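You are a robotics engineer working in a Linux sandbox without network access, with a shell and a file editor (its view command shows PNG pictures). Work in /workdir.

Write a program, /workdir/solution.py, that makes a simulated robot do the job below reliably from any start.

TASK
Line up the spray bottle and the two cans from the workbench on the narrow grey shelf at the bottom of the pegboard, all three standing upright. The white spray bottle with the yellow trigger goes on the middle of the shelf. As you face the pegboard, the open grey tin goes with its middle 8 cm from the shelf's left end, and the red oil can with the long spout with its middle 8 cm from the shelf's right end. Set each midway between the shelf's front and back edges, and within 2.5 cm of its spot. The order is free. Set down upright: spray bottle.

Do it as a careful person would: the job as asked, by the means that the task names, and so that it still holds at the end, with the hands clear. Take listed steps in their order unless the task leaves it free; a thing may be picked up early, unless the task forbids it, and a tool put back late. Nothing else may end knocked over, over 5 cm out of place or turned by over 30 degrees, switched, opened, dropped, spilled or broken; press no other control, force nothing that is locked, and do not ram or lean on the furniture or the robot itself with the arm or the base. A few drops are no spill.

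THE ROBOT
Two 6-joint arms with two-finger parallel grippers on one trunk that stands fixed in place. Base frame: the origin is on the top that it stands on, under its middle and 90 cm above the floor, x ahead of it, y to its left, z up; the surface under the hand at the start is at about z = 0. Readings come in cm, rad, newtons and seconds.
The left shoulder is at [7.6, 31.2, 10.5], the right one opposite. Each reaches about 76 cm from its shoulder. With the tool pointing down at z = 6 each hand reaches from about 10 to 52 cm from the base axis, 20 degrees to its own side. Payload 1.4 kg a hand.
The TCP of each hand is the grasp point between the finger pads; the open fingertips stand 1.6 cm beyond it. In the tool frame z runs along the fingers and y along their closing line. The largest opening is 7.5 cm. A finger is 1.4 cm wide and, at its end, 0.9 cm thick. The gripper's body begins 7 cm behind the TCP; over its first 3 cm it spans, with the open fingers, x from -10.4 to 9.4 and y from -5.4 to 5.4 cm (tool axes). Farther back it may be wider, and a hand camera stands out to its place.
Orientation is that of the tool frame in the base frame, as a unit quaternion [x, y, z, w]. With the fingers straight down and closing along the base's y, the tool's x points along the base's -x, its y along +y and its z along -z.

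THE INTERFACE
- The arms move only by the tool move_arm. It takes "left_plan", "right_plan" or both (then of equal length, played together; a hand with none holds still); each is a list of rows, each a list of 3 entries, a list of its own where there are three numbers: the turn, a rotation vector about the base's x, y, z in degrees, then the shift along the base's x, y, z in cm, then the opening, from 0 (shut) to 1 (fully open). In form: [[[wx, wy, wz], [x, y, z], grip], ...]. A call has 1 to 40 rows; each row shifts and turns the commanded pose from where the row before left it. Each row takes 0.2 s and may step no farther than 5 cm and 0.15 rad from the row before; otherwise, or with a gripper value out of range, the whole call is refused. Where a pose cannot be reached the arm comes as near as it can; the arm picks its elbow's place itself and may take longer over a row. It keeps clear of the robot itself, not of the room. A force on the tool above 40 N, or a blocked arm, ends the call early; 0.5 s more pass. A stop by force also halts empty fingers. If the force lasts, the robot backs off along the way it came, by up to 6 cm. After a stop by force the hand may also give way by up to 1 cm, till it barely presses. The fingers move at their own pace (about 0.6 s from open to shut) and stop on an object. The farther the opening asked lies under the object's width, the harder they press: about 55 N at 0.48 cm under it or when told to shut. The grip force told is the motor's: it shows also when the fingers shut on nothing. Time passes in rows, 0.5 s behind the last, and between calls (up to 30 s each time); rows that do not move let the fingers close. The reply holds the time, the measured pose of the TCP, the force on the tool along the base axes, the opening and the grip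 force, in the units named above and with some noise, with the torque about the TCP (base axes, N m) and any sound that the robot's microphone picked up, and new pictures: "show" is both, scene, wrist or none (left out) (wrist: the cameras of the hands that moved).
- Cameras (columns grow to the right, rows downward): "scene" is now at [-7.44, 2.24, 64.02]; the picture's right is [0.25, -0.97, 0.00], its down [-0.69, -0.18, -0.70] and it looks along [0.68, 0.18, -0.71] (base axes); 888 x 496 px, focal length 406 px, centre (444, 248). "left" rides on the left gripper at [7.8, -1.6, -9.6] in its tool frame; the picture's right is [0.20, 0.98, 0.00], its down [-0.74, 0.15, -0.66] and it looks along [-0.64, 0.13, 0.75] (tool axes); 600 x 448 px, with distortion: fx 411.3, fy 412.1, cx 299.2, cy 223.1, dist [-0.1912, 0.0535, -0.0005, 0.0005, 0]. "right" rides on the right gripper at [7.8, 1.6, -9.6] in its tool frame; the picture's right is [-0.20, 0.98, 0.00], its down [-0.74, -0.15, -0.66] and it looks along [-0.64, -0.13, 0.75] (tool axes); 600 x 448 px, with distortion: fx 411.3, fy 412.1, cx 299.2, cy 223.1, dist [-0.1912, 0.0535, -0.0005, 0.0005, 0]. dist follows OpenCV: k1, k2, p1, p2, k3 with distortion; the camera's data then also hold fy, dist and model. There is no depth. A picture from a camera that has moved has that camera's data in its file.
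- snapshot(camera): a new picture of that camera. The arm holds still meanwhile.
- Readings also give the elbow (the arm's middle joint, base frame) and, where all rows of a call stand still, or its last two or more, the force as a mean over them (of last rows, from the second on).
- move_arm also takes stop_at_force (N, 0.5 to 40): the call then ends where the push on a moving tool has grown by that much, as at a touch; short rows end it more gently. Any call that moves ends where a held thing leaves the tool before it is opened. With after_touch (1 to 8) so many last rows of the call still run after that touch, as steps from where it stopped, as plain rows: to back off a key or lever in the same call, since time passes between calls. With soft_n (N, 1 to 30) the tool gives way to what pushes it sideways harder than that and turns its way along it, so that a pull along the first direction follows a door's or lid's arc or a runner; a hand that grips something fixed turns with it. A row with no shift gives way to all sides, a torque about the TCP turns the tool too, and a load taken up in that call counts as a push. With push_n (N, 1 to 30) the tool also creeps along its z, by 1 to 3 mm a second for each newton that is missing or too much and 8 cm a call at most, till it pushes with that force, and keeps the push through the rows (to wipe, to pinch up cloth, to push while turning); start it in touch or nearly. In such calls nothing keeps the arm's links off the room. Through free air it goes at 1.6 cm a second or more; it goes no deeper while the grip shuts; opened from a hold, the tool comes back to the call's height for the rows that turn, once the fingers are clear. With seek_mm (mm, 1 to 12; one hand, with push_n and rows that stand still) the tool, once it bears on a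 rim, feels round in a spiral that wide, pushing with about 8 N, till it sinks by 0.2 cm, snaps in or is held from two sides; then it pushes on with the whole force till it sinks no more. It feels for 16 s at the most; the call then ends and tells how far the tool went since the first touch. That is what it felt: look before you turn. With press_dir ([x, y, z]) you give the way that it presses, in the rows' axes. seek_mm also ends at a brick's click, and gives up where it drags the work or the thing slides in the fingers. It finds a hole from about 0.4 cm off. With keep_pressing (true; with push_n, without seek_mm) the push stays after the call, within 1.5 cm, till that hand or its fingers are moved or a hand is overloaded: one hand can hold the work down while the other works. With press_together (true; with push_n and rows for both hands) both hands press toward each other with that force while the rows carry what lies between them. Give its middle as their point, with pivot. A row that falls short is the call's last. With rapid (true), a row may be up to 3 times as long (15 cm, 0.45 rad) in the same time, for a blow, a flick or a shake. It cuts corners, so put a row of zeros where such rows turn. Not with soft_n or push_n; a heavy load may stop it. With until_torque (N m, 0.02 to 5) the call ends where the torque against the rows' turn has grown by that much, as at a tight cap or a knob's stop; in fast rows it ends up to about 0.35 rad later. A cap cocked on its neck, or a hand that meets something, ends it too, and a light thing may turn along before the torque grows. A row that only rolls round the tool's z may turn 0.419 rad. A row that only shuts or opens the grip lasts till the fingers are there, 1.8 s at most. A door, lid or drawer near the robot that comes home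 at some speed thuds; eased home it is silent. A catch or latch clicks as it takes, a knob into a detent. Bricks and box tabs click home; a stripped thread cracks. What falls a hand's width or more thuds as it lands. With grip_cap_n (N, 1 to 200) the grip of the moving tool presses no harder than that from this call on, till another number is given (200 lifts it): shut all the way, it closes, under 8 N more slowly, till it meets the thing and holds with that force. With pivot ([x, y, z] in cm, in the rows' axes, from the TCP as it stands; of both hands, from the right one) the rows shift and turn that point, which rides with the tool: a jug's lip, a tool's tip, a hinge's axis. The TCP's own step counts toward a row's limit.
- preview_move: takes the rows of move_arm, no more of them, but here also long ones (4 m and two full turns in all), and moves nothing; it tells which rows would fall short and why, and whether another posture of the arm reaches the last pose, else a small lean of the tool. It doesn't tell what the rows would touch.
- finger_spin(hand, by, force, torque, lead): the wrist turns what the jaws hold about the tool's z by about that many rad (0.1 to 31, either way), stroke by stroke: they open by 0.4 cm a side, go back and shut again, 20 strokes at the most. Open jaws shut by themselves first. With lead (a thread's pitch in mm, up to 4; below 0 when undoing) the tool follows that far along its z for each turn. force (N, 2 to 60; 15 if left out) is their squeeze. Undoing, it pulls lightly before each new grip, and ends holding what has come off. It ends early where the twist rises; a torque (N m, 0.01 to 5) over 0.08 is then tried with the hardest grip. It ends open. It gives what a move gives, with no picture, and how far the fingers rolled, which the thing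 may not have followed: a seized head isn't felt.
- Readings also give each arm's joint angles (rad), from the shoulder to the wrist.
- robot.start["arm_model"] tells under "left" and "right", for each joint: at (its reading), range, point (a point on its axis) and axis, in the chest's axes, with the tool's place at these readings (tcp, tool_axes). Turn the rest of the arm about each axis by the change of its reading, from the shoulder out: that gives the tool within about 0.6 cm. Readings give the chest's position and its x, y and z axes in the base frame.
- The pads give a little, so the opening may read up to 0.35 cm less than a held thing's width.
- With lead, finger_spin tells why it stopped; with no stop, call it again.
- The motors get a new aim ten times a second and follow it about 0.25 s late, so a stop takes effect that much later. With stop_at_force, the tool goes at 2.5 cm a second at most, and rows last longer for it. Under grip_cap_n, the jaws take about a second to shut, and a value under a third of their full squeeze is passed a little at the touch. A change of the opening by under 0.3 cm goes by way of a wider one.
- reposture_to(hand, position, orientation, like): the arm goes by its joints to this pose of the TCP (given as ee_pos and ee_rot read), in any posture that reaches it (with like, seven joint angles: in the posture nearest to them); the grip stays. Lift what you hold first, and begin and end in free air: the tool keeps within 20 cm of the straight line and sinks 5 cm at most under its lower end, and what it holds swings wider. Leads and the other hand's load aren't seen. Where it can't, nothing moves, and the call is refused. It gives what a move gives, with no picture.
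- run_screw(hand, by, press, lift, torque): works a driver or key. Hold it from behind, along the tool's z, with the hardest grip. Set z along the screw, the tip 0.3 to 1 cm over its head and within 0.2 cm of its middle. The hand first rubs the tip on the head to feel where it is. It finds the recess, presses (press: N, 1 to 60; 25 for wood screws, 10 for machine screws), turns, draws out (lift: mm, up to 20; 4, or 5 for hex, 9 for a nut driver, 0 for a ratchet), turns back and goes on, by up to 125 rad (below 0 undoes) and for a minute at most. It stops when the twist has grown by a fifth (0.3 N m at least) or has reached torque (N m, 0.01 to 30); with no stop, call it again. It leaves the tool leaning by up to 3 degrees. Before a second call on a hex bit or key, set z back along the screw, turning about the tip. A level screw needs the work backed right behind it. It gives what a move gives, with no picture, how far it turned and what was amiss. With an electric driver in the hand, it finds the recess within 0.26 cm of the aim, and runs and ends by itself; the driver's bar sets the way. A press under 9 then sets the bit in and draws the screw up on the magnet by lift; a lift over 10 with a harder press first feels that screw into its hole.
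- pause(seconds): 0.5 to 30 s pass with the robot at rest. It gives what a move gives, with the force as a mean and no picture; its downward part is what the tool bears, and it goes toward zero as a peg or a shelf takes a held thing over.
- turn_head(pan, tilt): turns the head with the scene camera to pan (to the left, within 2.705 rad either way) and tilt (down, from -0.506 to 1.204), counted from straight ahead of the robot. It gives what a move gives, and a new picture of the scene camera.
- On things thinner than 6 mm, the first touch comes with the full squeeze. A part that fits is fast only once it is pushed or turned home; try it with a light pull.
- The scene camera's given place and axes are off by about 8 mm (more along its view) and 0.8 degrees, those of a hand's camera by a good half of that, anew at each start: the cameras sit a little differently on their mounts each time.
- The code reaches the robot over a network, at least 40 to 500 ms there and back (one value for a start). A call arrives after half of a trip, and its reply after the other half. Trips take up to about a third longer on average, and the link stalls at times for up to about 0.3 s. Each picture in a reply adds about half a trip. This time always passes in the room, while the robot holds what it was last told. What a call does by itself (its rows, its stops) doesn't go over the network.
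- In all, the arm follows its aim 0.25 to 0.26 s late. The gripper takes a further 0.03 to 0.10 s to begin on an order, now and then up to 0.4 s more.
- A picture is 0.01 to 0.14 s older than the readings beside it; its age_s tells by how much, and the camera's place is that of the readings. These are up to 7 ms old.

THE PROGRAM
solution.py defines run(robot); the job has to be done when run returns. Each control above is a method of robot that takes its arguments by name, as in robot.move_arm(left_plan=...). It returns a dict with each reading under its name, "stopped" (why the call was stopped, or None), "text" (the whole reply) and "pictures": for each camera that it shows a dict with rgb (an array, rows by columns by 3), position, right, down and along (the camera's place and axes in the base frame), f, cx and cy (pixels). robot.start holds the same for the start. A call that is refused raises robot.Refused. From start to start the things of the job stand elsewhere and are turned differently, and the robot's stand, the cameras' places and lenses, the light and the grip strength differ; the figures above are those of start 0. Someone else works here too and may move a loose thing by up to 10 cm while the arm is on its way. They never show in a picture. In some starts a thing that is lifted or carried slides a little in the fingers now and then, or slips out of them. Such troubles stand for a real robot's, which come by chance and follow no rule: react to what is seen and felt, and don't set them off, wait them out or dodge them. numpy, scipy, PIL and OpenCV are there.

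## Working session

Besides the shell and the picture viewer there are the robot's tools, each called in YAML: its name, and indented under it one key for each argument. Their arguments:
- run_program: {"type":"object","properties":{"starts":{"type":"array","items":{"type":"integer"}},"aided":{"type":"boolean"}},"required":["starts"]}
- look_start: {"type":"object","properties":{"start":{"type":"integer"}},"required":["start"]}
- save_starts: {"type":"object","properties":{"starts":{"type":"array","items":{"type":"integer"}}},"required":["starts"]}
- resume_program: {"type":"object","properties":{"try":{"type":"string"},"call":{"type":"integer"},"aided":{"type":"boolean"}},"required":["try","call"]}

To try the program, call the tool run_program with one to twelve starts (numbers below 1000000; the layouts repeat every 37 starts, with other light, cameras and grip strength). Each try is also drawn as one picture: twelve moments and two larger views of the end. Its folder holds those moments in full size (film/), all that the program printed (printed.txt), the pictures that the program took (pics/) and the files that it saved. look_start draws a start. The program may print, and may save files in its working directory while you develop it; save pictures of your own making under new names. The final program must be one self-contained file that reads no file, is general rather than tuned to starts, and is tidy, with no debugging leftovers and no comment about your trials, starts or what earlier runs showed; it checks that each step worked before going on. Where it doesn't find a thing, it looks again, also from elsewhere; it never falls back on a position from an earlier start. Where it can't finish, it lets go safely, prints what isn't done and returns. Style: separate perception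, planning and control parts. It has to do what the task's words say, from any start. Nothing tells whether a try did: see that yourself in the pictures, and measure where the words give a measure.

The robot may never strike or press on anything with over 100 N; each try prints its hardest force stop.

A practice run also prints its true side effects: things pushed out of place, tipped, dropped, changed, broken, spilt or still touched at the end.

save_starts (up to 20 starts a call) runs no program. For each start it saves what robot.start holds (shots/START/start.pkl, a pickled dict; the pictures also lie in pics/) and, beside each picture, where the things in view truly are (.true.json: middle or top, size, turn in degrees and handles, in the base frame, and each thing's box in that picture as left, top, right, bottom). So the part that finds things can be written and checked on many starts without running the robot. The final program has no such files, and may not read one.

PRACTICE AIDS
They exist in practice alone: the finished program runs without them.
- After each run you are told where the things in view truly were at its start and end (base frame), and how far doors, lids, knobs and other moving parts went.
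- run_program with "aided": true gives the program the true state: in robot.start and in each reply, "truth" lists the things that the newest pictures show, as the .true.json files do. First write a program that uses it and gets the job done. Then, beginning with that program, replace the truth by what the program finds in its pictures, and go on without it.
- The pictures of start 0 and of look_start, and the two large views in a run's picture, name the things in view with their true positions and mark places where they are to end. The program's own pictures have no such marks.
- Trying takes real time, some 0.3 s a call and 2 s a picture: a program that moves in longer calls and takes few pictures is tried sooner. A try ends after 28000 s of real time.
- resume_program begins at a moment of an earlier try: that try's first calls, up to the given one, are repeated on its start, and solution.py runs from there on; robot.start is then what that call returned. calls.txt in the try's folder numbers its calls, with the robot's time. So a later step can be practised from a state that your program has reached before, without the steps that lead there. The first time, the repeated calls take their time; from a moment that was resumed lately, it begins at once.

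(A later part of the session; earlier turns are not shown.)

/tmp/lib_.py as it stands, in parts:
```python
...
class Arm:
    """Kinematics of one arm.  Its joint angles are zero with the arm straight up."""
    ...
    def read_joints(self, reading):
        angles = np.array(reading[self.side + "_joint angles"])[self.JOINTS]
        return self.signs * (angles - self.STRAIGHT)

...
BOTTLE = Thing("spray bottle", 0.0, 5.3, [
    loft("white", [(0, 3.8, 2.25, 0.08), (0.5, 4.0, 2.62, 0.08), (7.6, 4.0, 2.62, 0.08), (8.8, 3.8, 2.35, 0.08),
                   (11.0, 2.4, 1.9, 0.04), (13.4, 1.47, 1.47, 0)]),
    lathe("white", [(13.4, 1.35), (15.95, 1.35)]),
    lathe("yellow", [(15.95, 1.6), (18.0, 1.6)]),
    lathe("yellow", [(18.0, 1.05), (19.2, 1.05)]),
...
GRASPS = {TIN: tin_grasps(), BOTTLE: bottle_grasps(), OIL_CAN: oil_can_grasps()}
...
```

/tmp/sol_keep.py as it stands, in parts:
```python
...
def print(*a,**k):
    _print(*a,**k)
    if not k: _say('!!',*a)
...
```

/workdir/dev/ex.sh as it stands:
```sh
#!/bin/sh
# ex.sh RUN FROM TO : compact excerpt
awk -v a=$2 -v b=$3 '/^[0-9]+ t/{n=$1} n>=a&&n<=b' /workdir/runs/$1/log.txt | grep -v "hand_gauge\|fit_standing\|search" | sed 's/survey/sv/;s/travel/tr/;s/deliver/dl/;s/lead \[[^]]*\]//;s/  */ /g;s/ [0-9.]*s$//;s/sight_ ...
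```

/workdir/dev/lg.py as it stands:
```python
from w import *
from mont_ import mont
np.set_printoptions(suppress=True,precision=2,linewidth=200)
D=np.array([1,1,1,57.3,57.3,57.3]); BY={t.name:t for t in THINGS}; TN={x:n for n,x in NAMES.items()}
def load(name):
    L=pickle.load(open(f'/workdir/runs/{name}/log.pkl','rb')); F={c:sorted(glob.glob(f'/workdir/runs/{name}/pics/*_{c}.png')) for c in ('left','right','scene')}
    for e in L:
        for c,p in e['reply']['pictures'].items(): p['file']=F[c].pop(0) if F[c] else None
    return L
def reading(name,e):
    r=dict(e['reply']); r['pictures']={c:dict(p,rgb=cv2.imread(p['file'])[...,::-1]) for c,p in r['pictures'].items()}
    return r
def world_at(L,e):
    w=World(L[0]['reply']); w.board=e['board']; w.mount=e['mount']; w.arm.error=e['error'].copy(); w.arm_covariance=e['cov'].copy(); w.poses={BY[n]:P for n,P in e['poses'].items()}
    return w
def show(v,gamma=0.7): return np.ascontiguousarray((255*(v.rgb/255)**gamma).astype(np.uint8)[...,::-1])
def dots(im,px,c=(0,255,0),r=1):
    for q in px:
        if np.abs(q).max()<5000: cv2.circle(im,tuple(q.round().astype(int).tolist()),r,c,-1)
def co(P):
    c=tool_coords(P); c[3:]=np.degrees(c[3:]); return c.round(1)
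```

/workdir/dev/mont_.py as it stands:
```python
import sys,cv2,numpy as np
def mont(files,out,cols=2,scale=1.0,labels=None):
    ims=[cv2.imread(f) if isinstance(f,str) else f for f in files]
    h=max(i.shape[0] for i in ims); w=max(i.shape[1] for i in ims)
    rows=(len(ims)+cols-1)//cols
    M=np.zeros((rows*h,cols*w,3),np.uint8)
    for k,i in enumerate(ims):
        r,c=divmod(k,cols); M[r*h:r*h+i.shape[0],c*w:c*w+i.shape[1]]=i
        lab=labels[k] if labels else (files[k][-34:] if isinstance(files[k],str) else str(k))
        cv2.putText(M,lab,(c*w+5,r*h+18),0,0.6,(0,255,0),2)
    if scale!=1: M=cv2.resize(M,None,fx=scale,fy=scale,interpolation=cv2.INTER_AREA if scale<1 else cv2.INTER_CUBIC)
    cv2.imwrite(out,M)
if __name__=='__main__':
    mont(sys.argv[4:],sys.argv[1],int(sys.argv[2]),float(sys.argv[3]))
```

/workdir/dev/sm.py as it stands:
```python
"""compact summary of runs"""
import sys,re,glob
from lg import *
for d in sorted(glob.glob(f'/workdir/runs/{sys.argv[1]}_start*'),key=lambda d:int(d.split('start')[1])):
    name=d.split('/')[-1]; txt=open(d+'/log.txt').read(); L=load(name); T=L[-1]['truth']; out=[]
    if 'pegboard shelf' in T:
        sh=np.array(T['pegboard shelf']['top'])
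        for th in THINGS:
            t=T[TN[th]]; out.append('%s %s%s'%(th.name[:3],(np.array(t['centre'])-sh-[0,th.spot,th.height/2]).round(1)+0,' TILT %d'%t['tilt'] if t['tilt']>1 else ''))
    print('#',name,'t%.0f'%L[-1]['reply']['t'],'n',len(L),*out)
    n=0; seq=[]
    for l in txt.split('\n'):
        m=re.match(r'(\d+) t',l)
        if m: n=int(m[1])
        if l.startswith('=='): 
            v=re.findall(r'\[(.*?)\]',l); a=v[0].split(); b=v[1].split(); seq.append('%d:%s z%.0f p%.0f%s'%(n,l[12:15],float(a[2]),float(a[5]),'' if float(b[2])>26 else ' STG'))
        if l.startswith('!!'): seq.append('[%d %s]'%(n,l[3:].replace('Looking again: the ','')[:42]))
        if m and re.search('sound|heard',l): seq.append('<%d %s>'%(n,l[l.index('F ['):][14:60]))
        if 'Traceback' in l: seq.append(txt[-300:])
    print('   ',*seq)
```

run_program:
  starts: [21,9,15,23,24,25,26,27,29,30,31,32]
  aided: true

```text
start 21: the program ran to its end; ended at 271 s after 138 calls; force stops 0; side effects: none; picture: runs/016_start21/film.png
truly, at the start (base frame, cm): degreaser spray bottle middle [45.8, 30.3, 11.2], turned 0.0 degrees; pegboard shelf top [52.7, 37.0, 25.8], turned -90.0 degrees; nut tin middle [32.5, 36.0, 3.0], turned 90.0 degrees; oil can middle [41.4, 18.4, 9.4], turned 88.0 degrees; bench scale tare button middle [38.7, -35.5, 1.9], slid to -0.0 (shut 0.0, open 0.2); bench scale middle [47.3, -30.0, 0.9], turned -90.0 degrees; socket switch middle [58.4, -35.5, 18.7], turned to -7.0 degrees (shut -7.0, open 7.0); clogged sanding disc middle [30.0, -14.5, 0.1], turned -60.0 degrees; ink pad lid middle [36.6, -48.9, 0.2], turned to 180.0 degrees (shut 0.0, open 180.0); degreaser spray bottle trigger middle [42.7, 30.3, 18.0],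 turned to -0.0 degrees (shut 0.0, open 20.0); blue backing pad middle [47.3, -27.0, 55.0], turned 30.0 degrees
truly, at the end (base frame, cm): degreaser spray bottle middle [52.3, 37.0, 37.0], turned -1.0 degrees; pegboard shelf top [52.7, 37.0, 25.8], turned -90.0 degrees; nut tin middle [53.1, 53.0, 28.8], turned 124.0 degrees; oil can middle [53.2, 21.3, 35.2], turned 122.0 degrees; bench scale tare button middle [38.7, -35.5, 1.9], slid to -0.0 (shut 0.0, open 0.2); bench scale middle [47.3, -30.0, 0.9], turned -90.0 degrees; socket switch middle [58.4, -35.5, 18.7], turned to -7.0 degrees (shut -7.0, open 7.0); clogged sanding disc middle [30.0, -14.5, 0.1], turned -60.0 degrees; ink pad lid middle [36.6, -48.9, 0.2], turned to 180.0 degrees (shut 0.0, open 180.0); degreaser spray bottle trigger middle [49.2, 37.1, 43.8], turned to -0.0 degrees (shut 0.0, open 20.0); blue backing pad middle [47.3, -27.0, 55.0], turned 30.0 degrees
truly, parts that move: bench scale tare button slides from 0 (shut) to 2 (open) mm: -0 at the start, -0 to -0 on the way, -0 at the end; socket switch turns from -7 (shut) to 7 (open) degrees: -7 at the start, -7 to -7 on the way, -7 at the end; ink pad lid turns from 0 (shut) to 180 (open) degrees: 180 at the start, 180 to 180 on the way, 180 at the end; degreaser spray bottle trigger turns from 0 (shut) to 20 (open) degrees: -0 at the start, -0 to -0 on the way, -0 at the end

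start 9: the program ran to its end; ended at 323 s after 145 calls; force stops 0; side effects: none; picture: runs/016_start9/film.png
truly, at the start (base frame, cm): degreaser spray bottle middle [36.2, 17.2, 11.2], turned 0.0 degrees; pegboard shelf top [47.7, 22.0, 25.8], turned -90.0 degrees; nut tin middle [28.8, 30.0, 3.0], turned 172.0 degrees; oil can middle [49.3, 1.4, 9.4], turned -102.0 degrees; clogged sanding disc middle [25.0, -29.5, 0.1], turned -60.0 degrees; bench scale middle [42.3, -45.0, 0.9], turned -90.0 degrees; bench scale tare button middle [33.7, -50.5, 1.9], slid to -0.0 (shut 0.0, open 0.2); degreaser spray bottle trigger middle [33.1, 17.2, 18.0], turned to -0.0 degrees (shut 0.0, open 20.0)
truly, at the end (base frame, cm): degreaser spray bottle middle [47.0, 22.0, 37.0], turned -16.0 degrees; pegboard shelf top [47.7, 22.0, 25.8], turned -90.0 degrees; nut tin middle [47.9, 38.0, 28.8], turned -133.0 degrees; oil can middle [48.1, 6.0, 35.2], turned -71.0 degrees; clogged sanding disc middle [25.0, -29.5, 0.1], turned -60.0 degrees; bench scale middle [42.3, -45.0, 0.9], turned -90.0 degrees; bench scale tare button middle [33.7, -50.5, 1.9], slid to -0.0 (shut 0.0, open 0.2); degreaser spray bottle trigger middle [44.1, 22.9, 43.8], turned to -0.0 degrees (shut 0.0, open 20.0); masking tape middle [50.2, 53.8, 61.8], turned 79.0 degrees
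truly, parts that move: bench scale tare button slides from 0 (shut) to 2 (open) mm: -0 at the start, -0 to -0 on the way, -0 at the end; degreaser spray bottle trigger turns from 0 (shut) to 20 (open) degrees: -0 at the start, -0 to -0 on the way, -0 at the end; socket switch turns from -7 (shut) to 7 (open) degrees: -7 at the start, -7 to -7 on the way, -7 at the end; second socket switch turns from -7 (shut) to 7 (open) degrees: 7 at the start, 7 to 7 on the way, 7 at the end

start 15: the program ran to its end; ended at 555 s after 279 calls; force stops 0; side effects: none; picture: runs/016_start15/film.png
truly, at the start (base frame, cm): degreaser spray bottle middle [31.6, 34.8, 11.2], turned -1.0 degrees; nut tin middle [49.2, 38.8, 3.0], turned -8.0 degrees; oil can middle [29.0, 16.7, 9.4], turned 4.0 degrees; degreaser spray bottle trigger middle [28.6, 34.9, 18.0], turned to -0.0 degrees (shut 0.0, open 20.0); bench scale tare button middle [38.7, -35.5, 1.9], slid to -0.0 (shut 0.0, open 0.2); bench scale middle [47.3, -30.0, 0.9], turned -90.0 degrees; clogged sanding disc middle [30.0, -14.5, 0.1], turned -60.0 degrees; ink pad lid middle [36.6, -48.9, 0.2], turned to 180.0 degrees (shut 0.0, open 180.0); ink pad middle [36.6, -56.0, 0.7], turned 0.0 degrees; measuring jug middle [47.8, -69.0, 7.3], turned -120.0 degrees
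truly, at the end (base frame, cm): degreaser spray bottle middle [51.9, 36.8, 37.0], turned 0.0 degrees; pegboard shelf top [52.7, 37.0, 25.8], turned -90.0 degrees; nut tin middle [52.6, 53.2, 28.8], turned 86.0 degrees; oil can middle [52.9, 21.0, 35.2], turned 77.0 degrees; bench scale tare button middle [38.7, -35.5, 1.9], slid to -0.0 (shut 0.0, open 0.2); bench scale middle [47.3, -30.0, 0.9], turned -90.0 degrees; clogged sanding disc middle [30.0, -14.5, 0.1], turned -60.0 degrees; ink pad lid middle [36.6, -48.9, 0.2], turned to 180.0 degrees (shut 0.0, open 180.0); ink pad middle [36.6, -56.0, 0.7], turned 0.0 degrees; degreaser spray bottle trigger middle [48.9, 36.8, 43.8], turned to -0.0 degrees (shut 0.0, open 20.0); measuring jug middle [47.8, -69.0, 7.3], turned -120.0 degrees; blue backing pad middle [47.3, -27.0, 55.0], turned 30.0 degrees
truly, parts that move: degreaser spray bottle trigger turns from 0 (shut) to 20 (open) degrees: -0 at the start, -0 to -0 on the way, -0 at the end; bench scale tare button slides from 0 (shut) to 2 (open) mm: -0 at the start, -0 to -0 on the way, -0 at the end; ink pad lid turns from 0 (shut) to 180 (open) degrees: 180 at the start, 180 to 180 on the way, 180 at the end; socket switch turns from -7 (shut) to 7 (open) degrees: -7 at the start, -7 to -7 on the way, -7 at the end; second socket switch turns from -7 (shut) to 7 (open) degrees: 7 at the start, 7 to 7 on the way, 7 at the end
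Looking again: a move ended early (stopped in row 1 (left hand): the held thing left the tool; the commanded pose is now the measured one).
Looking again: the oil can is not in the fingers.
Looking again: the grey tin is not where it was thought to be.
Looking again: the grey tin has slid in the fingers.
Looking again: a move ended early (stopped in row 8 (left hand): the held thing left the tool; the commanded pose is now the measured one).
Looking again: the spray bottle is not in the fingers.

start 23: the program ran to its end; ended at 290 s after 143 calls; force stops 0; side effects: none; picture: runs/016_start23/film.png
truly, at the start (base frame, cm): degreaser spray bottle middle [44.0, 19.9, 11.2], turned 0.0 degrees; nut tin middle [36.8, 32.0, 3.0], turned 8.0 degrees; oil can middle [32.1, 15.1, 9.4], turned 105.0 degrees; bench scale tare button middle [38.7, -35.5, 1.9], slid to -0.0 (shut 0.0, open 0.2); bench scale middle [47.3, -30.0, 0.9], turned -90.0 degrees; degreaser spray bottle trigger middle [40.9, 19.9, 18.0], turned to -0.0 degrees (shut 0.0, open 20.0); clogged sanding disc middle [30.0, -14.5, 0.1], turned -60.0 degrees; ink pad lid middle [36.6, -48.9, 0.2], turned to 180.0 degrees (shut 0.0, open 180.0); rubber stamp middle [26.8, -53.0, 3.9], turned -90.0 degrees; ink pad middle [36.6, -56.0, 0.7], turned 0.0 degrees; blue backing pad middle [47.3, -27.0, 55.0], turned 30.0 degrees
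truly, at the end (base frame, cm): degreaser spray bottle middle [52.2, 37.1, 37.0], turned 1.0 degrees; pegboard shelf top [52.7, 37.0, 25.8], turned -90.0 degrees; nut tin middle [52.7, 52.9, 28.8], turned 19.0 degrees; oil can middle [53.0, 21.2, 35.2], turned 134.0 degrees; bench scale tare button middle [38.7, -35.5, 1.9], slid to -0.0 (shut 0.0, open 0.2); bench scale middle [47.3, -30.0, 0.9], turned -90.0 degrees; clogged sanding disc middle [30.0, -14.5, 0.1], turned -60.0 degrees; ink pad lid middle [36.6, -48.9, 0.2], turned to 180.0 degrees (shut 0.0, open 180.0); ink pad middle [36.6, -56.0, 0.7], turned 0.0 degrees; degreaser spray bottle trigger middle [49.2, 37.1, 43.8], turned to -0.0 degrees (shut 0.0, open 20.0); measuring jug middle [47.8, -69.0, 7.3], turned -120.0 degrees; blue backing pad middle [47.3, -27.0, 55.0], turned 30.0 degrees
truly, parts that move: bench scale tare button slides from 0 (shut) to 2 (open) mm: -0 at the start, -0 to -0 on the way, -0 at the end; degreaser spray bottle trigger turns from 0 (shut) to 20 (open) degrees: -0 at the start, -0 to -0 on the way, -0 at the end; ink pad lid turns from 0 (shut) to 180 (open) degrees: 180 at the start, 180 to 180 on the way, 180 at the end

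start 24: the program ran to its end; ended at 377 s after 153 calls; force stops 0; side effects: none; picture: runs/016_start24/film.png
truly, at the start (base frame, cm): degreaser spray bottle middle [38.4, 17.0, 11.2], turned 0.0 degrees; pegboard shelf top [52.7, 27.0, 25.8], turned -90.0 degrees; nut tin middle [38.9, 33.8, 3.0], turned -6.0 degrees; oil can middle [50.0, 11.0, 9.4], turned 9.0 degrees; degreaser spray bottle trigger middle [35.3, 17.0, 18.0], turned to -0.0 degrees (shut 0.0, open 20.0); bench scale middle [47.3, -40.0, 0.9], turned -90.0 degrees; clogged sanding disc middle [30.0, -24.5, 0.1], turned -60.0 degrees; bench scale tare button middle [38.7, -45.5, 1.9], slid to -0.0 (shut 0.0, open 0.2); socket switch middle [58.4, -45.5, 18.7], turned to -7.0 degrees (shut -7.0, open 7.0); ink pad lid middle [36.6, -58.9, 0.2], turned to 180.0 degrees (shut 0.0, open 180.0); rubber stamp middle [26.8, -63.0, 3.9], turned -90.0 degrees; ink pad middle [36.6, -66.0, 0.7], turned 0.0 degrees; blue backing pad middle [47.3, -37.0, 55.0], turned 30.0 degrees
truly, at the end (base frame, cm): degreaser spray bottle middle [52.2, 27.2, 37.0], turned -1.0 degrees; pegboard shelf top [52.7, 27.0, 25.8], turned -90.0 degrees; nut tin middle [52.8, 42.8, 28.8], turned -4.0 degrees; oil can middle [53.0, 11.1, 35.2], turned 49.0 degrees; bench scale middle [47.3, -40.0, 0.9], turned -90.0 degrees; clogged sanding disc middle [30.0, -24.5, 0.1], turned -60.0 degrees; bench scale tare button middle [38.7, -45.5, 1.9], slid to -0.0 (shut 0.0, open 0.2); socket switch middle [58.4, -45.5, 18.7], turned to -7.0 degrees (shut -7.0, open 7.0); degreaser spray bottle trigger middle [49.2, 27.2, 43.8], turned to -0.0 degrees (shut 0.0, open 20.0)
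truly, parts that move: degreaser spray bottle trigger turns from 0 (shut) to 20 (open) degrees: -0 at the start, -0 to -0 on the way, -0 at the end; bench scale tare button slides from 0 (shut) to 2 (open) mm: -0 at the start, -0 to -0 on the way, -0 at the end; socket switch turns from -7 (shut) to 7 (open) degrees: -7 at the start, -7 to -7 on the way, -7 at the end; ink pad lid turns from 0 (shut) to 180 (open) degrees: 180 at the start, 180 to 180 on the way, 180 at the end

start 25: the program ran to its end; ended at 288 s after 142 calls; force stops 0; side effects: none; picture: runs/016_start25/film.png
truly, at the start (base frame, cm): degreaser spray bottle middle [33.2, 17.8, 11.2], turned 0.0 degrees; pegboard shelf top [52.7, 27.0, 25.8], turned -90.0 degrees; nut tin middle [39.8, 30.0, 3.0], turned 97.0 degrees; oil can middle [47.3, 9.1, 9.4], turned -5.0 degrees; degreaser spray bottle trigger middle [30.1, 17.8, 18.0], turned to -0.0 degrees (shut 0.0, open 20.0); clogged sanding disc middle [30.0, -24.5, 0.1], turned -60.0 degrees; bench scale middle [47.3, -40.0, 0.9], turned -90.0 degrees; bench scale tare button middle [38.7, -45.5, 1.9], slid to -0.0 (shut 0.0, open 0.2); socket switch middle [58.4, -45.5, 18.7], turned to -7.0 degrees (shut -7.0, open 7.0); blue backing pad middle [47.3, -37.0, 55.0], turned 30.0 degrees
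truly, at the end (base frame, cm): degreaser spray bottle middle [52.1, 27.1, 37.0], turned 0.0 degrees; pegboard shelf top [52.7, 27.0, 25.8], turned -90.0 degrees; nut tin middle [53.0, 43.0, 28.8], turned 118.0 degrees; oil can middle [52.9, 10.7, 35.2], turned -20.0 degrees; clogged sanding disc middle [30.0, -24.5, 0.1], turned -60.0 degrees; bench scale middle [47.3, -40.0, 0.9], turned -90.0 degrees; bench scale tare button middle [38.7, -45.5, 1.9], slid to -0.0 (shut 0.0, open 0.2); socket switch middle [58.4, -45.5, 18.7], turned to -7.0 degrees (shut -7.0, open 7.0); degreaser spray bottle trigger middle [49.1, 27.1, 43.8], turned to -0.0 degrees (shut 0.0, open 20.0); blue backing pad middle [47.3, -37.0, 55.0], turned 30.0 degrees; masking tape middle [55.2, 58.8, 61.8], turned 79.0 degrees
truly, parts that move: degreaser spray bottle trigger turns from 0 (shut) to 20 (open) degrees: -0 at the start, -0 to -0 on the way, -0 at the end; bench scale tare button slides from 0 (shut) to 2 (open) mm: -0 at the start, -0 to -0 on the way, -0 at the end; socket switch turns from -7 (shut) to 7 (open) degrees: -7 at the start, -7 to -7 on the way, -7 at the end

start 26: the program ran to its end; ended at 297 s after 156 calls; force stops 0; side effects: none; picture: runs/016_start26/film.png
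truly, at the start (base frame, cm): degreaser spray bottle middle [41.5, 25.7, 11.2], turned 0.0 degrees; pegboard shelf top [47.7, 42.0, 25.8], turned -90.0 degrees; nut tin middle [38.1, 44.2, 3.0], turned 174.0 degrees; oil can middle [22.4, 16.8, 9.4], turned -75.0 degrees; bench scale middle [42.3, -25.0, 0.9], turned -90.0 degrees; bench scale tare button middle [33.7, -30.5, 1.9], slid to -0.0 (shut 0.0, open 0.2); socket switch middle [53.4, -30.5, 18.7], turned to -7.0 degrees (shut -7.0, open 7.0); second socket switch middle [53.4, -33.5, 18.7], turned to 7.0 degrees (shut -7.0, open 7.0); clogged sanding disc middle [25.0, -9.5, 0.1], turned -60.0 degrees; degreaser spray bottle trigger middle [38.4, 25.7, 18.0], turned to -0.0 degrees (shut 0.0, open 20.0); ink pad lid middle [31.6, -43.9, 0.2], turned to 180.0 degrees (shut 0.0, open 180.0); ink pad middle [31.6, -51.0, 0.7], turned 0.0 degrees; rubber stamp middle [21.8, -48.0, 3.9], turned -90.0 degrees; blue backing pad middle [42.3, -22.0, 55.0], turned 30.0 degrees; measuring jug middle [42.8, -64.0, 7.3], turned -120.0 degrees; yellow backing pad middle [42.3, -40.0, 55.0], turned 30.0 degrees
truly, at the end (base frame, cm): degreaser spray bottle middle [47.4, 41.9, 37.0], turned 15.0 degrees; pegboard shelf top [47.7, 42.0, 25.8], turned -90.0 degrees; nut tin middle [47.8, 58.0, 28.8], turned 150.0 degrees; oil can middle [47.9, 25.9, 35.2], turned -40.0 degrees; bench scale middle [42.3, -25.0, 0.9], turned -90.0 degrees; bench scale tare button middle [33.7, -30.5, 1.9], slid to -0.0 (shut 0.0, open 0.2); socket switch middle [53.4, -30.5, 18.7], turned to -7.0 degrees (shut -7.0, open 7.0); second socket switch middle [53.4, -33.5, 18.7], turned to 7.0 degrees (shut -7.0, open 7.0); clogged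 sanding disc middle [25.0, -9.5, 0.1], turned -60.0 degrees; degreaser spray bottle trigger middle [44.5, 41.1, 43.8], turned to -0.0 degrees (shut 0.0, open 20.0); ink pad lid middle [31.6, -43.9, 0.2], turned to 180.0 degrees (shut 0.0, open 180.0); ink pad middle [31.6, -51.0, 0.7], turned 0.0 degrees; rubber stamp middle [21.8, -48.0, 3.9], turned -90.0 degrees; blue backing pad middle [42.3, -22.0, 55.0], turned 30.0 degrees; measuring jug middle [42.8, -64.0, 7.3], turned -120.0 degrees; spanner middle [50.8, 25.6, 57.2], turned 168.0 degrees
truly, parts that move: bench scale tare button slides from 0 (shut) to 2 (open) mm: -0 at the start, -0 to -0 on the way, -0 at the end; socket switch turns from -7 (shut) to 7 (open) degrees: -7 at the start, -7 to -7 on the way, -7 at the end; second socket switch turns from -7 (shut) to 7 (open) degrees: 7 at the start, 7 to 7 on the way, 7 at the end; degreaser spray bottle trigger turns from 0 (shut) to 20 (open) degrees: -0 at the start, -0 to -0 on the way, -0 at the end; ink pad lid turns from 0 (shut) to 180 (open) degrees: 180 at the start, 180 to 180 on the way, 180 at the end
Looking again: the grey tin is not where it was thought to be.

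start 27: the program ran to its end; ended at 310 s after 166 calls; force stops 0; side effects: none; picture: runs/016_start27/film.png
truly, at the start (base frame, cm): degreaser spray bottle middle [36.2, 17.7, 11.2], turned 0.0 degrees; pegboard shelf top [47.7, 32.0, 25.8], turned -90.0 degrees; nut tin middle [36.8, 35.8, 3.0], turned -2.0 degrees; oil can middle [45.8, 0.7, 9.4], turned -107.0 degrees; bench scale middle [42.3, -35.0, 0.9], turned -90.0 degrees; clogged sanding disc middle [25.0, -19.5, 0.1], turned -60.0 degrees; degreaser spray bottle trigger middle [33.1, 17.7, 18.0], turned to -0.0 degrees (shut 0.0, open 20.0); bench scale tare button middle [33.7, -40.5, 1.9], slid to -0.0 (shut 0.0, open 0.2); ink pad lid middle [31.6, -53.9, 0.2], turned to 180.0 degrees (shut 0.0, open 180.0); rubber stamp middle [21.8, -58.0, 3.9], turned -90.0 degrees; ink pad middle [31.6, -61.0, 0.7], turned 0.0 degrees; blue backing pad middle [42.3, -32.0, 55.0], turned 30.0 degrees
truly, at the end (base frame, cm): degreaser spray bottle middle [47.0, 32.0, 37.0], turned -1.0 degrees; pegboard shelf top [47.7, 32.0, 25.8], turned -90.0 degrees; nut tin middle [47.9, 47.7, 28.8], turned 15.0 degrees; oil can middle [47.9, 16.0, 35.2], turned -70.0 degrees; bench scale middle [42.3, -35.0, 0.9], turned -90.0 degrees; clogged sanding disc middle [25.0, -19.5, 0.1], turned -60.0 degrees; bench scale tare button middle [33.7, -40.5, 1.9], slid to -0.0 (shut 0.0, open 0.2); degreaser spray bottle trigger middle [43.9, 32.0, 43.8], turned to -0.0 degrees (shut 0.0, open 20.0); ink pad lid middle [31.6, -53.9, 0.2], turned to 180.0 degrees (shut 0.0, open 180.0); masking tape middle [50.2, 63.8, 61.8], turned 79.0 degrees; ink pad middle [31.6, -61.0, 0.7], turned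 0.0 degrees; blue backing pad middle [42.3, -32.0, 55.0], turned 30.0 degrees
truly, parts that move: degreaser spray bottle trigger turns from 0 (shut) to 20 (open) degrees: -0 at the start, -0 to -0 on the way, -0 at the end; bench scale tare button slides from 0 (shut) to 2 (open) mm: -0 at the start, -0 to -0 on the way, -0 at the end; ink pad lid turns from 0 (shut) to 180 (open) degrees: 180 at the start, 180 to 180 on the way, 180 at the end; socket switch turns from -7 (shut) to 7 (open) degrees: -7 at the start, -7 to -7 on the way, -7 at the end; second socket switch turns from -7 (shut) to 7 (open) degrees: 7 at the start, 7 to 7 on the way, 7 at the end

start 29: the program ran to its end; ended at 820 s after 346 calls; force stops 0; side effects: spray tipped; picture: runs/016_start29/film.png
truly, at the start (base frame, cm): degreaser spray bottle middle [48.5, 8.7, 11.2], turned 0.0 degrees; pegboard shelf top [52.7, 27.0, 25.8], turned -90.0 degrees; nut tin middle [41.3, 32.5, 3.0], turned 1.0 degrees; oil can middle [33.9, -8.0, 9.4], turned -83.0 degrees; clogged sanding disc middle [30.0, -24.5, 0.1], turned -60.0 degrees; bench scale middle [47.3, -40.0, 0.9], turned -90.0 degrees; bench scale tare button middle [38.7, -45.5, 1.9], slid to -0.0 (shut 0.0, open 0.2); socket switch middle [58.4, -45.5, 18.7], turned to -7.0 degrees (shut -7.0, open 7.0); degreaser spray bottle trigger middle [45.4, 8.7, 18.0], turned to -0.0 degrees (shut 0.0, open 20.0); rubber stamp middle [26.8, -63.0, 3.9], turned -90.0 degrees; ink pad middle [36.6, -66.0, 0.7], turned 0.0 degrees; blue backing pad middle [47.3, -37.0, 55.0], turned 30.0 degrees
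truly, at the end (base frame, cm): degreaser spray bottle middle [32.1, 40.9, 1.8], turned -4.0 degrees; pegboard shelf top [52.7, 27.0, 25.8], turned -90.0 degrees; nut tin middle [52.3, 42.8, 28.8], turned 16.0 degrees; oil can middle [52.4, 10.8, 35.2], turned -14.0 degrees; clogged sanding disc middle [30.0, -24.5, 0.1], turned -60.0 degrees; bench scale middle [47.3, -40.0, 0.9], turned -90.0 degrees; bench scale tare button middle [38.7, -45.5, 1.9], slid to -0.0 (shut 0.0, open 0.2); socket switch middle [58.4, -45.5, 18.7], turned to -7.0 degrees (shut -7.0, open 7.0); spanner middle [55.8, 10.6, 57.2], turned 166.0 degrees; blue backing pad middle [47.3, -37.0, 55.0], turned 30.0 degrees; masking tape middle [55.2, 58.8, 61.8], turned 79.0 degrees
truly, parts that move: bench scale tare button slides from 0 (shut) to 2 (open) mm: -0 at the start, -0 to -0 on the way, -0 at the end; socket switch turns from -7 (shut) to 7 (open) degrees: -7 at the start, -7 to -7 on the way, -7 at the end; degreaser spray bottle trigger turns from 0 (shut) to 20 (open) degrees: -0 at the start, -0 to -0 on the way, -0 at the end; second socket switch turns from -7 (shut) to 7 (open) degrees: 7 at the start, 7 to 7 on the way, 7 at the end; ink pad lid turns from 0 (shut) to 180 (open) degrees: 180 at the start, 180 to 180 on the way, 180 at the end
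Looking again: a move ended early (stopped in row 10 (left hand): the held thing left the tool; the commanded pose is now the measured one).
Looking again: the spray bottle is not in the fingers.
Looking again: the spray bottle is not where it was thought to be.
Looking again: what is left is out of sight or out of reach.
Looking again: what is left is out of sight or out of reach.
Looking again: what is left is out of sight or out of reach.
Looking again: what is left is out of sight or out of reach.
Looking again: what is left is out of sight or out of reach.
Looking again: what is left is out of sight or out of reach.
Looking again: what is left is out of sight or out of reach.
Looking again: what is left is out of sight or out of reach.
Looking again: what is left is out of sight or out of reach.
Looking again: what is left is out of sight or out of reach.
Looking again: what is left is out of sight or out of reach.
Not done: the spray bottle does not stand on its spot.

start 30: the program ran to its end; ended at 281 s after 147 calls; force stops 0; side effects: none; picture: runs/016_start30/film.png
truly, at the start (base frame, cm): degreaser spray bottle middle [28.5, 18.5, 11.2], turned 0.0 degrees; pegboard shelf top [47.7, 32.0, 25.8], turned -90.0 degrees; nut tin middle [34.4, 36.6, 3.0], turned -98.0 degrees; oil can middle [42.6, -1.3, 9.4], turned 165.0 degrees; bench scale middle [42.3, -35.0, 0.9], turned -90.0 degrees; clogged sanding disc middle [25.0, -19.5, 0.1], turned -60.0 degrees; bench scale tare button middle [33.7, -40.5, 1.9], slid to -0.0 (shut 0.0, open 0.2); degreaser spray bottle trigger middle [25.4, 18.5, 18.0], turned to -0.0 degrees (shut 0.0, open 20.0); blue backing pad middle [42.3, -32.0, 55.0], turned 30.0 degrees
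truly, at the end (base frame, cm): degreaser spray bottle middle [47.3, 31.9, 37.0], turned -1.0 degrees; pegboard shelf top [47.7, 32.0, 25.8], turned -90.0 degrees; nut tin middle [47.6, 47.7, 28.8], turned -86.0 degrees; oil can middle [47.9, 16.2, 35.2], turned -149.0 degrees; bench scale middle [42.3, -35.0, 0.9], turned -90.0 degrees; clogged sanding disc middle [25.0, -19.5, 0.1], turned -60.0 degrees; bench scale tare button middle [33.7, -40.5, 1.9], slid to -0.0 (shut 0.0, open 0.2); degreaser spray bottle trigger middle [44.3, 31.9, 43.8], turned to -0.0 degrees (shut 0.0, open 20.0); masking tape middle [50.2, 63.8, 61.8], turned 79.0 degrees; blue backing pad middle [42.3, -32.0, 55.0], turned 30.0 degrees
truly, parts that move: bench scale tare button slides from 0 (shut) to 2 (open) mm: -0 at the start, -0 to -0 on the way, -0 at the end; degreaser spray bottle trigger turns from 0 (shut) to 20 (open) degrees: -0 at the start, -0 to -0 on the way, -0 at the end

start 31: the program ran to its end; ended at 290 s after 152 calls; force stops 0; side effects: none; picture: runs/016_start31/film.png
truly, at the start (base frame, cm): degreaser spray bottle middle [36.1, 20.7, 11.2], turned 0.0 degrees; nut tin middle [34.9, 46.1, 3.0], turned -84.0 degrees; oil can middle [47.2, 4.4, 9.4], turned -75.0 degrees; degreaser spray bottle trigger middle [33.0, 20.7, 18.0], turned to -0.0 degrees (shut 0.0, open 20.0); bench scale tare button middle [38.7, -35.5, 1.9], slid to -0.0 (shut 0.0, open 0.2); bench scale middle [47.3, -30.0, 0.9], turned -90.0 degrees; socket switch middle [58.4, -35.5, 18.7], turned to -7.0 degrees (shut -7.0, open 7.0); clogged sanding disc middle [30.0, -14.5, 0.1], turned -60.0 degrees; ink pad lid middle [36.6, -48.9, 0.2],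 turned to 180.0 degrees (shut 0.0, open 180.0); ink pad middle [36.6, -56.0, 0.7], turned 0.0 degrees; blue backing pad middle [47.3, -27.0, 55.0], turned 30.0 degrees
truly, at the end (base frame, cm): degreaser spray bottle middle [52.3, 36.6, 37.0], turned 15.0 degrees; pegboard shelf top [52.7, 37.0, 25.8], turned -90.0 degrees; nut tin middle [52.8, 52.8, 28.8], turned -111.0 degrees; oil can middle [52.7, 21.1, 35.2], turned -52.0 degrees; bench scale tare button middle [38.7, -35.5, 1.9], slid to -0.0 (shut 0.0, open 0.2); bench scale middle [47.3, -30.0, 0.9], turned -90.0 degrees; socket switch middle [58.4, -35.5, 18.7], turned to -7.0 degrees (shut -7.0, open 7.0); clogged sanding disc middle [30.0, -14.5, 0.1], turned -60.0 degrees; ink pad lid middle [36.6, -48.9, 0.2], turned to 180.0 degrees (shut 0.0, open 180.0); degreaser spray bottle trigger middle [49.3, 35.8, 43.8], turned to -0.0 degrees (shut 0.0, open 20.0); ink pad middle [36.6, -56.0, 0.7], turned 0.0 degrees; blue backing pad middle [47.3, -27.0, 55.0], turned 30.0 degrees; masking tape middle [55.2, 68.8, 61.8], turned 79.0 degrees
truly, parts that move: degreaser spray bottle trigger turns from 0 (shut) to 20 (open) degrees: -0 at the start, -0 to -0 on the way, -0 at the end; bench scale tare button slides from 0 (shut) to 2 (open) mm: -0 at the start, -0 to -0 on the way, -0 at the end; socket switch turns from -7 (shut) to 7 (open) degrees: -7 at the start, -7 to -7 on the way, -7 at the end; ink pad lid turns from 0 (shut) to 180 (open) degrees: 180 at the start, 180 to 180 on the way, 180 at the end

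start 32: the program ran to its end; ended at 948 s after 349 calls; force stops 0; side effects: spray tipped; spray was dropped, not set down; picture: runs/016_start32/film.png
truly, at the start (base frame, cm): degreaser spray bottle middle [48.2, 9.2, 11.2], turned 0.0 degrees; pegboard shelf top [52.7, 27.0, 25.8], turned -90.0 degrees; nut tin middle [33.3, 24.2, 3.0], turned 8.0 degrees; oil can middle [41.2, -6.2, 9.4], turned -84.0 degrees; clogged sanding disc middle [30.0, -24.5, 0.1], turned -60.0 degrees; bench scale middle [47.3, -40.0, 0.9], turned -90.0 degrees; bench scale tare button middle [38.7, -45.5, 1.9], slid to -0.0 (shut 0.0, open 0.2); socket switch middle [58.4, -45.5, 18.7], turned to -7.0 degrees (shut -7.0, open 7.0); degreaser spray bottle trigger middle [45.1, 9.2, 18.0], turned to -0.0 degrees (shut 0.0, open 20.0); blue backing pad middle [47.3, -37.0, 55.0], turned 30.0 degrees
truly, at the end (base frame, cm): degreaser spray bottle middle [15.0, 16.1, 4.1], turned 17.0 degrees; pegboard shelf top [52.7, 27.0, 25.8], turned -90.0 degrees; nut tin middle [52.3, 42.9, 28.8], turned 60.0 degrees; oil can middle [53.1, 10.9, 35.2], turned -55.0 degrees; clogged sanding disc middle [30.0, -24.5, 0.1], turned -60.0 degrees; bench scale middle [47.3, -40.0, 0.9], turned -90.0 degrees; bench scale tare button middle [38.7, -45.5, 1.9], slid to -0.0 (shut 0.0, open 0.2); socket switch middle [58.4, -45.5, 18.7], turned to -7.0 degrees (shut -7.0, open 7.0); second socket switch middle [58.4, -48.5, 18.7], turned to 7.0 degrees (shut -7.0, open 7.0); spanner middle [55.8, 10.6, 57.2], turned 168.0 degrees; masking tape middle [55.2, 58.8, 61.8], turned 79.0 degrees
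truly, parts that move: bench scale tare button slides from 0 (shut) to 2 (open) mm: -0 at the start, -0 to -0 on the way, -0 at the end; socket switch turns from -7 (shut) to 7 (open) degrees: -7 at the start, -7 to -7 on the way, -7 at the end; degreaser spray bottle trigger turns from 0 (shut) to 20 (open) degrees: -0 at the start, -0 to -0 on the way, -0 at the end; second socket switch turns from -7 (shut) to 7 (open) degrees: 7 at the start, 7 to 7 on the way, 7 at the end; ink pad lid turns from 0 (shut) to 180 (open) degrees: 180 at the start, 180 to 180 on the way, 180 at the end
Looking again: a move ended early (stopped in row 1 (left hand): the held thing left the tool; the commanded pose is now the measured one).
Looking again: the spray bottle is not in the fingers.
Looking again: the spray bottle is not where it was thought to be.
Looking again: what is left is out of sight or out of reach.
Looking again: what is left is out of sight or out of reach.
Looking again: what is left is out of sight or out of reach.
Looking again: what is left is out of sight or out of reach.
Looking again: what is left is out of sight or out of reach.
Looking again: what is left is out of sight or out of reach.
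Looking again: what is left is out of sight or out of reach.
Looking again: what is left is out of sight or out of reach.
Looking again: what is left is out of sight or out of reach.
Looking again: what is left is out of sight or out of reach.
Looking again: what is left is out of sight or out of reach.
Not done: the spray bottle does not stand on its spot.
```

```bash
cd /workdir/dev; OMP_NUM_THREADS=1 python sm.py 016 | cut -c1-420 | grep -A1 "start29\|start32\|start15\|start26"; for s in 29 32; do n=$(grep -n "held thing left" ../runs/016_start$s/log.txt | head -1 | cut -d: -f2 | cut -d' ' -f1); echo $s $n; ./ex.sh 016_start$s $((n-10)) $((n+3)); done
```

```text
# 016_start15 t555 n 280 gre [-0.1  0.2  0. ] spr [-0.8 -0.2  0.1] oil [0.2 0.  0.1]
    9:oil z10 p15 <36 ]  heard: thud> [37 Looking again: a move ended early (stopped] [38 oil can is not in the fingers.] [40 grey tin is not where it was thought to be] 44:gre z5 p27 [67 grey tin has slid in the fingers.] 97:gre z5 p27 156:spr z21 p-0 [176 Looking again: a move ended early (stopped] [177 spray bottle is not in the fingers.] 182:spr z21 p-0 232:oil z10 p10
--
# 016_start26 t297 n 157 gre [0.1 0.  0. ] spr [-0.3 -0.1  0.1] oil [ 0.2 -0.1  0.1]
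    7:gre z5 p30 [14 grey tin is not where it was thought to be] 17:gre z5 p30 68:oil z10 p20 111:spr z21 p-0
--
# 016_start29 t820 n 347 gre [-0.4 -0.2  0. ] spr [-20.6  13.9 -35.1] TILT 101 oil [-0.3 -0.2  0.1]
    7:gre z5 p33 52:oil z10 p15 101:spr z21 p-10 <129 ] stopped in row 10 (left hand): the held thin> [129 Looking again: a move ended early (stopped] [130 spray bottle is not in the fingers.] [132 spray bottle is not where it was thought t] [148 Looking again: what is left is out of sigh] [166 Looking again: what is left is out of sigh] [184 Looking again: what is left is out of sigh] [202 Looking again: what is lef
--
# 016_start32 t948 n 350 gre [-0.4 -0.1  0. ] spr [-37.7 -10.9 -32.8] TILT 85 oil [ 0.4 -0.1  0.1]
    7:gre z5 p33 52:oil z10 p10 103:spr z21 p-10 <131 ]  heard: thud> [132 Looking again: a move ended early (stopped] [133 spray bottle is not in the fingers.] [135 spray bottle is not where it was thought t] [151 Looking again: what is left is out of sigh] [169 Looking again: what is left is out of sigh] [187 Looking again: what is left is out of sigh] [205 Looking again: what is left is out of sigh] [223 Looking a
29 129
119  sight spr q0.65 s0.25 err [-0.25 0.06 -0.13] tilt 0.1/0 yaw -1 true [48.5, 8.7, 11.2]
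120 t246 advance/pick rows 2 [ 45.5 8. 20.7 -0.7 0.2 -10.1] w 2.38 F [-3. 2. 0.] 
121  H spr q0.64 s0.22 err [-0.26 0.04 -0.23] tilt 0.8/0 yaw -1 true [48.5, 8.6, 11.3] ng1 grip [-0.2 0.1 -0. -0.5 -0.5 0.1]
122 t250 advance/pick rows 8 [45.5 7.9 21.1 -0.9 0.8 -9.4] w 2.38 F [ 0. 1. -7.] 
124  H spr q0.65 s0.24 err [-0.27 0.05 -0.16] tilt 1.8/1 yaw -0 true [48.5, 8.8, 11.7] ng2 grip [-0.2 0.1 -0. -0.5 -0.5 0.1]
125 t257 advance/dl/tr rows 9 [36.9 10.7 24.7 -0.6 0.6 -9.3] w 2.38 F [ 2. -2. -6.] 
126  H spr q0.68 s0.36 err [-0.3 0.1 -0.18] tilt 1.4/1 yaw -1 true [40.0, 11.4, 15.3] ng2 grip [-0.2 0.1 -0. -0.5 -0.5 0.1]
127 t261 advance/dl/tr rows 9 [33.4 15.8 29.5 7.7 0.1 -9.7] w 2.38 F [-1. -1. -7.] 
128  H spr q0.64 s0.33 err [-0.22 0.15 -0.15] tilt 0.8/0 yaw -1 true [36.3, 16.6, 20.0] ng2 grip [-0.2 0.1 -0. -0.5 -0.5 0.1]
129 t266 advance/dl/tr rows 10 [ 31.8 20.8 37.1 17.1 -2.7 -12.2] w 0.0 F [ 1. -1. 0.] stopped in row 10 (left hand): the held thing left the tool; the
!! Looking again: a move ended early (stopped in row 10 (left hand): the held thing left the tool; the commanded pose is now the measured one).
130 !! Looking again: the spray bottle is not in the fingers.
131 t269 advance/sv/tr rows 8 [29.4 30. 35.8 19.2 -1.8 5.3] w 0.0 F [ 0. -1. -1.] 
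132 !! Looking again: the spray bottle is not where it was thought to be.
32 132
122 t291 advance/pick rows 2 [ 46.5 9.5 20.7 0.1 0.2 -10.2] w 2.37 F [-3. 2. 0.] 
123  H spr q0.62 s0.23 err [ 0.07 -0.17 -0.12] tilt 0.1/0 yaw 0 true [48.2, 9.2, 11.2] ng1 grip [ 0.1 -0. -0.1 0.1 -0.1 -0.1]
124 t296 advance/pick rows 9 [46.7 9.6 21.1 -0. 0.6 -9.5] w 2.37 F [ 1. -0. -7.] 
126  H spr q0.62 s0.25 err [ 0.08 -0.13 -0.11] tilt 0.9/1 yaw 1 true [48.2, 9.3, 11.6] ng2 grip [ 0.1 -0. -0.1 0.1 -0.1 -0.1]
127 t304 advance/dl/tr rows 9 [38.8 12. 24.4 0.2 0.2 -9.9] w 2.37 F [ 2. -2. -5.] 
128  H spr q0.55 s0.35 err [ 0.26 -0.24 -0.05] tilt 1.3/2 yaw -0 true [40.2, 11.9, 14.6] ng2 grip [-0. -0. 0.1 -0.3 -1.4 0.3]
129 t310 advance/dl/tr rows 10 [34.6 16.8 29.1 7. 0.3 -9.6] w 2.37 F [ 1. -1. -7.] 
130  H spr q0.51 s0.35 err [ 0.22 -0.22 0. ] tilt 1.5/2 yaw 0 true [35.8, 16.6, 19.3] ng2 grip [-0. -0. 0.1 -0.3 -1.4 0.3]
131 t316 advance/dl/tr rows 10 [ 32.9 22.1 37.3 17.5 -2.7 -11.8] w 0.0 F [-1. 1. -1.] heard: thud
132 t317 advance/dl/tr rows 3 [ 32.9 22.2 37.3 17.7 -2.8 -11.8] w 0.0 F [ 0. -0. 0.] stopped in row 1 (left hand): the held thing left the tool; the c
!! Looking again: a move ended early (stopped in row 1 (left hand): the held thing left the tool; the commanded pose is now the measured one).
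133 !! Looking again: the spray bottle is not in the fingers.
134 t322 advance/sv/tr rows 8 [30. 31. 35.8 20.3 -2. 5.7] w 0.0 F [-1. 0. -1.] 
135 !! Looking again: the spray bottle is not where it was thought to be.
```

View /workdir/runs/016_start32/film.png

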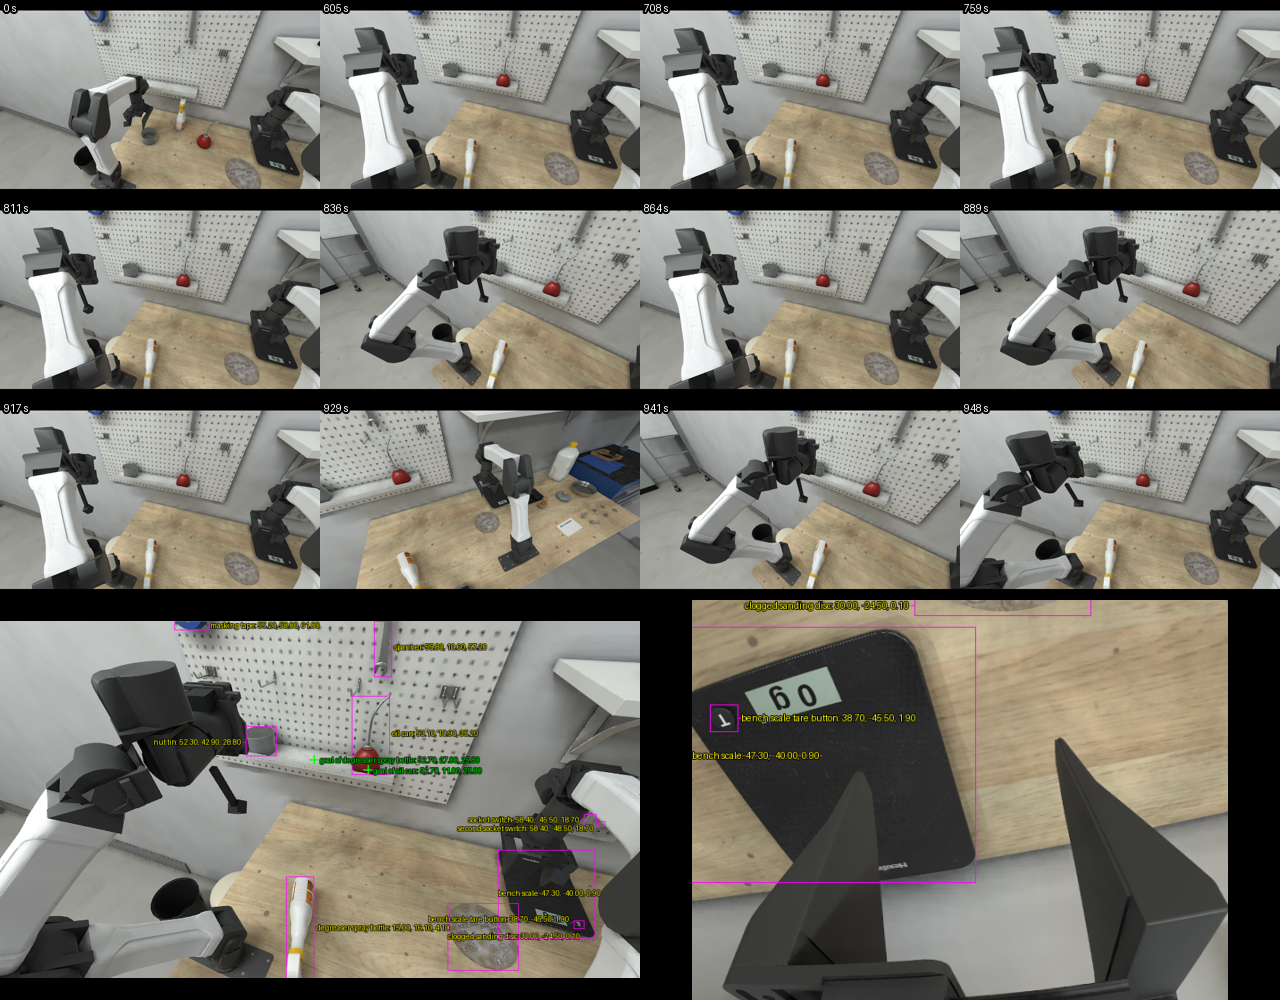

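```bash
cd /workdir/dev; sed -n 128,133p ../runs/016_start32/calls.txt | cut -c1-600; ls ../runs/016_start32; OMP_NUM_THREADS=1 python - <<'EOF'
from lg import *
for name,a in (('016_start32',126),('016_start29',124)):
    L=load(name); arm=Arm(L[0]['reply'],'left')
    for e in L[a:a+7]:
        print(e['n'],e['reply']['t'],np.degrees(arm.read_joints(e['reply'])).round(0),e['reply']['left_grasp_force'],e['reply']['left_grip_width'],e['truth']['degreaser spray bottle']['centre'],e['truth']['degreaser spray bottle']['tilt'])
print(np.degrees(arm.limits))
G=GRASPS[BOTTLE]
for p,c in zip(G.pose,G.cost): print(co(p),round(c),end='; ') if abs(co(p)[3])<90 else None
EOF
```

```text
128 305.2 s move_arm
129 310.2 s move_arm
130 311.4 s move_arm
131 316.2 s move_arm
132 317.4 s move_arm
133 318.5 s move_arm
calls.txt
film
film.png
log.pkl
log.txt
pics
printed.txt
solution.py
126 298.5 [-41.   5. 136. -64. -40.   8.] 55.6 2.37 [48.2, 9.3, 11.6] 1
127 304.1 [-48. -16. 148. -57. -47.  11.] 55.0 2.37 [40.2, 11.9, 14.6] 2
128 305.2 [-48. -16. 148. -57. -47.  11.] 55.2 2.37 [40.2, 11.9, 14.6] 2
129 310.2 [-52. -33. 146. -41. -57.  15.] 55.2 2.37 [35.8, 16.6, 19.3] 2
130 311.4 [-52. -33. 146. -41. -57.  15.] 55.1 2.37 [35.8, 16.6, 19.3] 2
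131 316.2 [-50. -39. 134. -32. -65.  22.] 41.9 0.0 [15.1, 15.9, 4.3] 85
132 317.4 [-50. -39. 134. -32. -65.  22.] 41.9 0.0 [15.0, 16.1, 4.1] 85
124 252.4 [-44.   3. 138. -65. -41.  11.] 59.3 2.38 [48.5, 8.8, 11.7] 1
125 256.7 [-54. -20. 148. -56. -51.  15.] 58.8 2.38 [40.0, 11.4, 15.3] 1
126 257.6 [-54. -20. 148. -56. -51.  15.] 59.0 2.38 [40.0, 11.4, 15.3] 1
127 261.1 [-57. -34. 147. -46. -62.  22.] 58.5 2.38 [36.3, 16.6, 20.0] 0
128 262.0 [-57. -34. 147. -46. -62.  22.] 59.4 2.38 [36.3, 16.6, 20.0] 0
129 265.8 [-56. -38. 136. -46. -69.  35.] 43.7 0.0 [32.1, 40.9, 2.0] 100
130 266.7 [-56. -38. 136. -46. -69.  35.] 43.9 0.0 [32.1, 40.9, 2.0] 99
[[-173.  -88.    2.  -88.  -88. -118.]
 [ 148.  118.  175.   88.   88.  118.]]
[ -0.7   0.1  14.   -8.    0.  -20. ] 5; [ -0.7   0.1  14.   -8.    0.  -15. ] 4; [ -0.7   0.1  13.9  -8.    0.  -10. ] 3; [ -0.7   0.   14.   -0.    0.  -20. ] 2; [ -0.7   0.   14.   -0.    0.  -15. ] 1; [ -0.7   0.   13.9  -0.    0.  -10. ] 0; [ -0.7  -0.1  14.    8.    0.  -20. ] 5; [ -0.7  -0.1  14.    8.    0.  -15. ] 4; [ -0.7  -0.1  13.9   8.    0.  -10. ] 3; [ -3.2   0.   20.8  -0.    0.  -10. ] 48; [-3.2  0.  20.8 -0.   0.  -0. ] 48; [-3.2  0.  20.8 -0.   0.  10. ] 46; [-3.2  0.  20.8 -0.   0.  20. ] 46; [-3.2  0.  20.8 -0.   0.  30. ] 48; [-3.2  0.  20.8 -0.   0.  45. ] 49; [-3.2  0.  20.8 -0.   0.  60. ] 50; [ -2.    0.   20.9  -0.    0.  -10. ] 38; [-2.   0.  20.9 -0.   0.  -0. ] 38; [-2.   0.  20.9 -0.   0.  10. ] 36; [-2.   0.  20.9 -0.   0.  20. ] 36; [-2.   0.  20.9 -0.   0.  30. ] 38; [-2.   0.  20.9 -0.   0.  45. ] 39; [-2.   0.  20.9 -0.   0.  60. ] 40; [ -0.8   0.   21.   -0.    0.  -10. ] 38; [-0.8  0.  21.  -0.   0.  -0. ] 37; [-0.8  0.  21.  -0.   0.  10. ] 35; [-0.8  0.  21.  -0.   0.  20. ] 36; [-0.8  0.  21.  -0.   0.  30. ] 32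; [-0.8  0.  21.  -0.   0.  45. ] 33; [-0.8  0.  21.  -0.   0.  60. ] 34; [ 0.4  0.  21.  -0.   0.  30. ] 40; [ 0.4  0.  21.  -0.   0.  45. ] 39; [ 0.4  0.  21.  -0.   0.  60. ] 40; 
```

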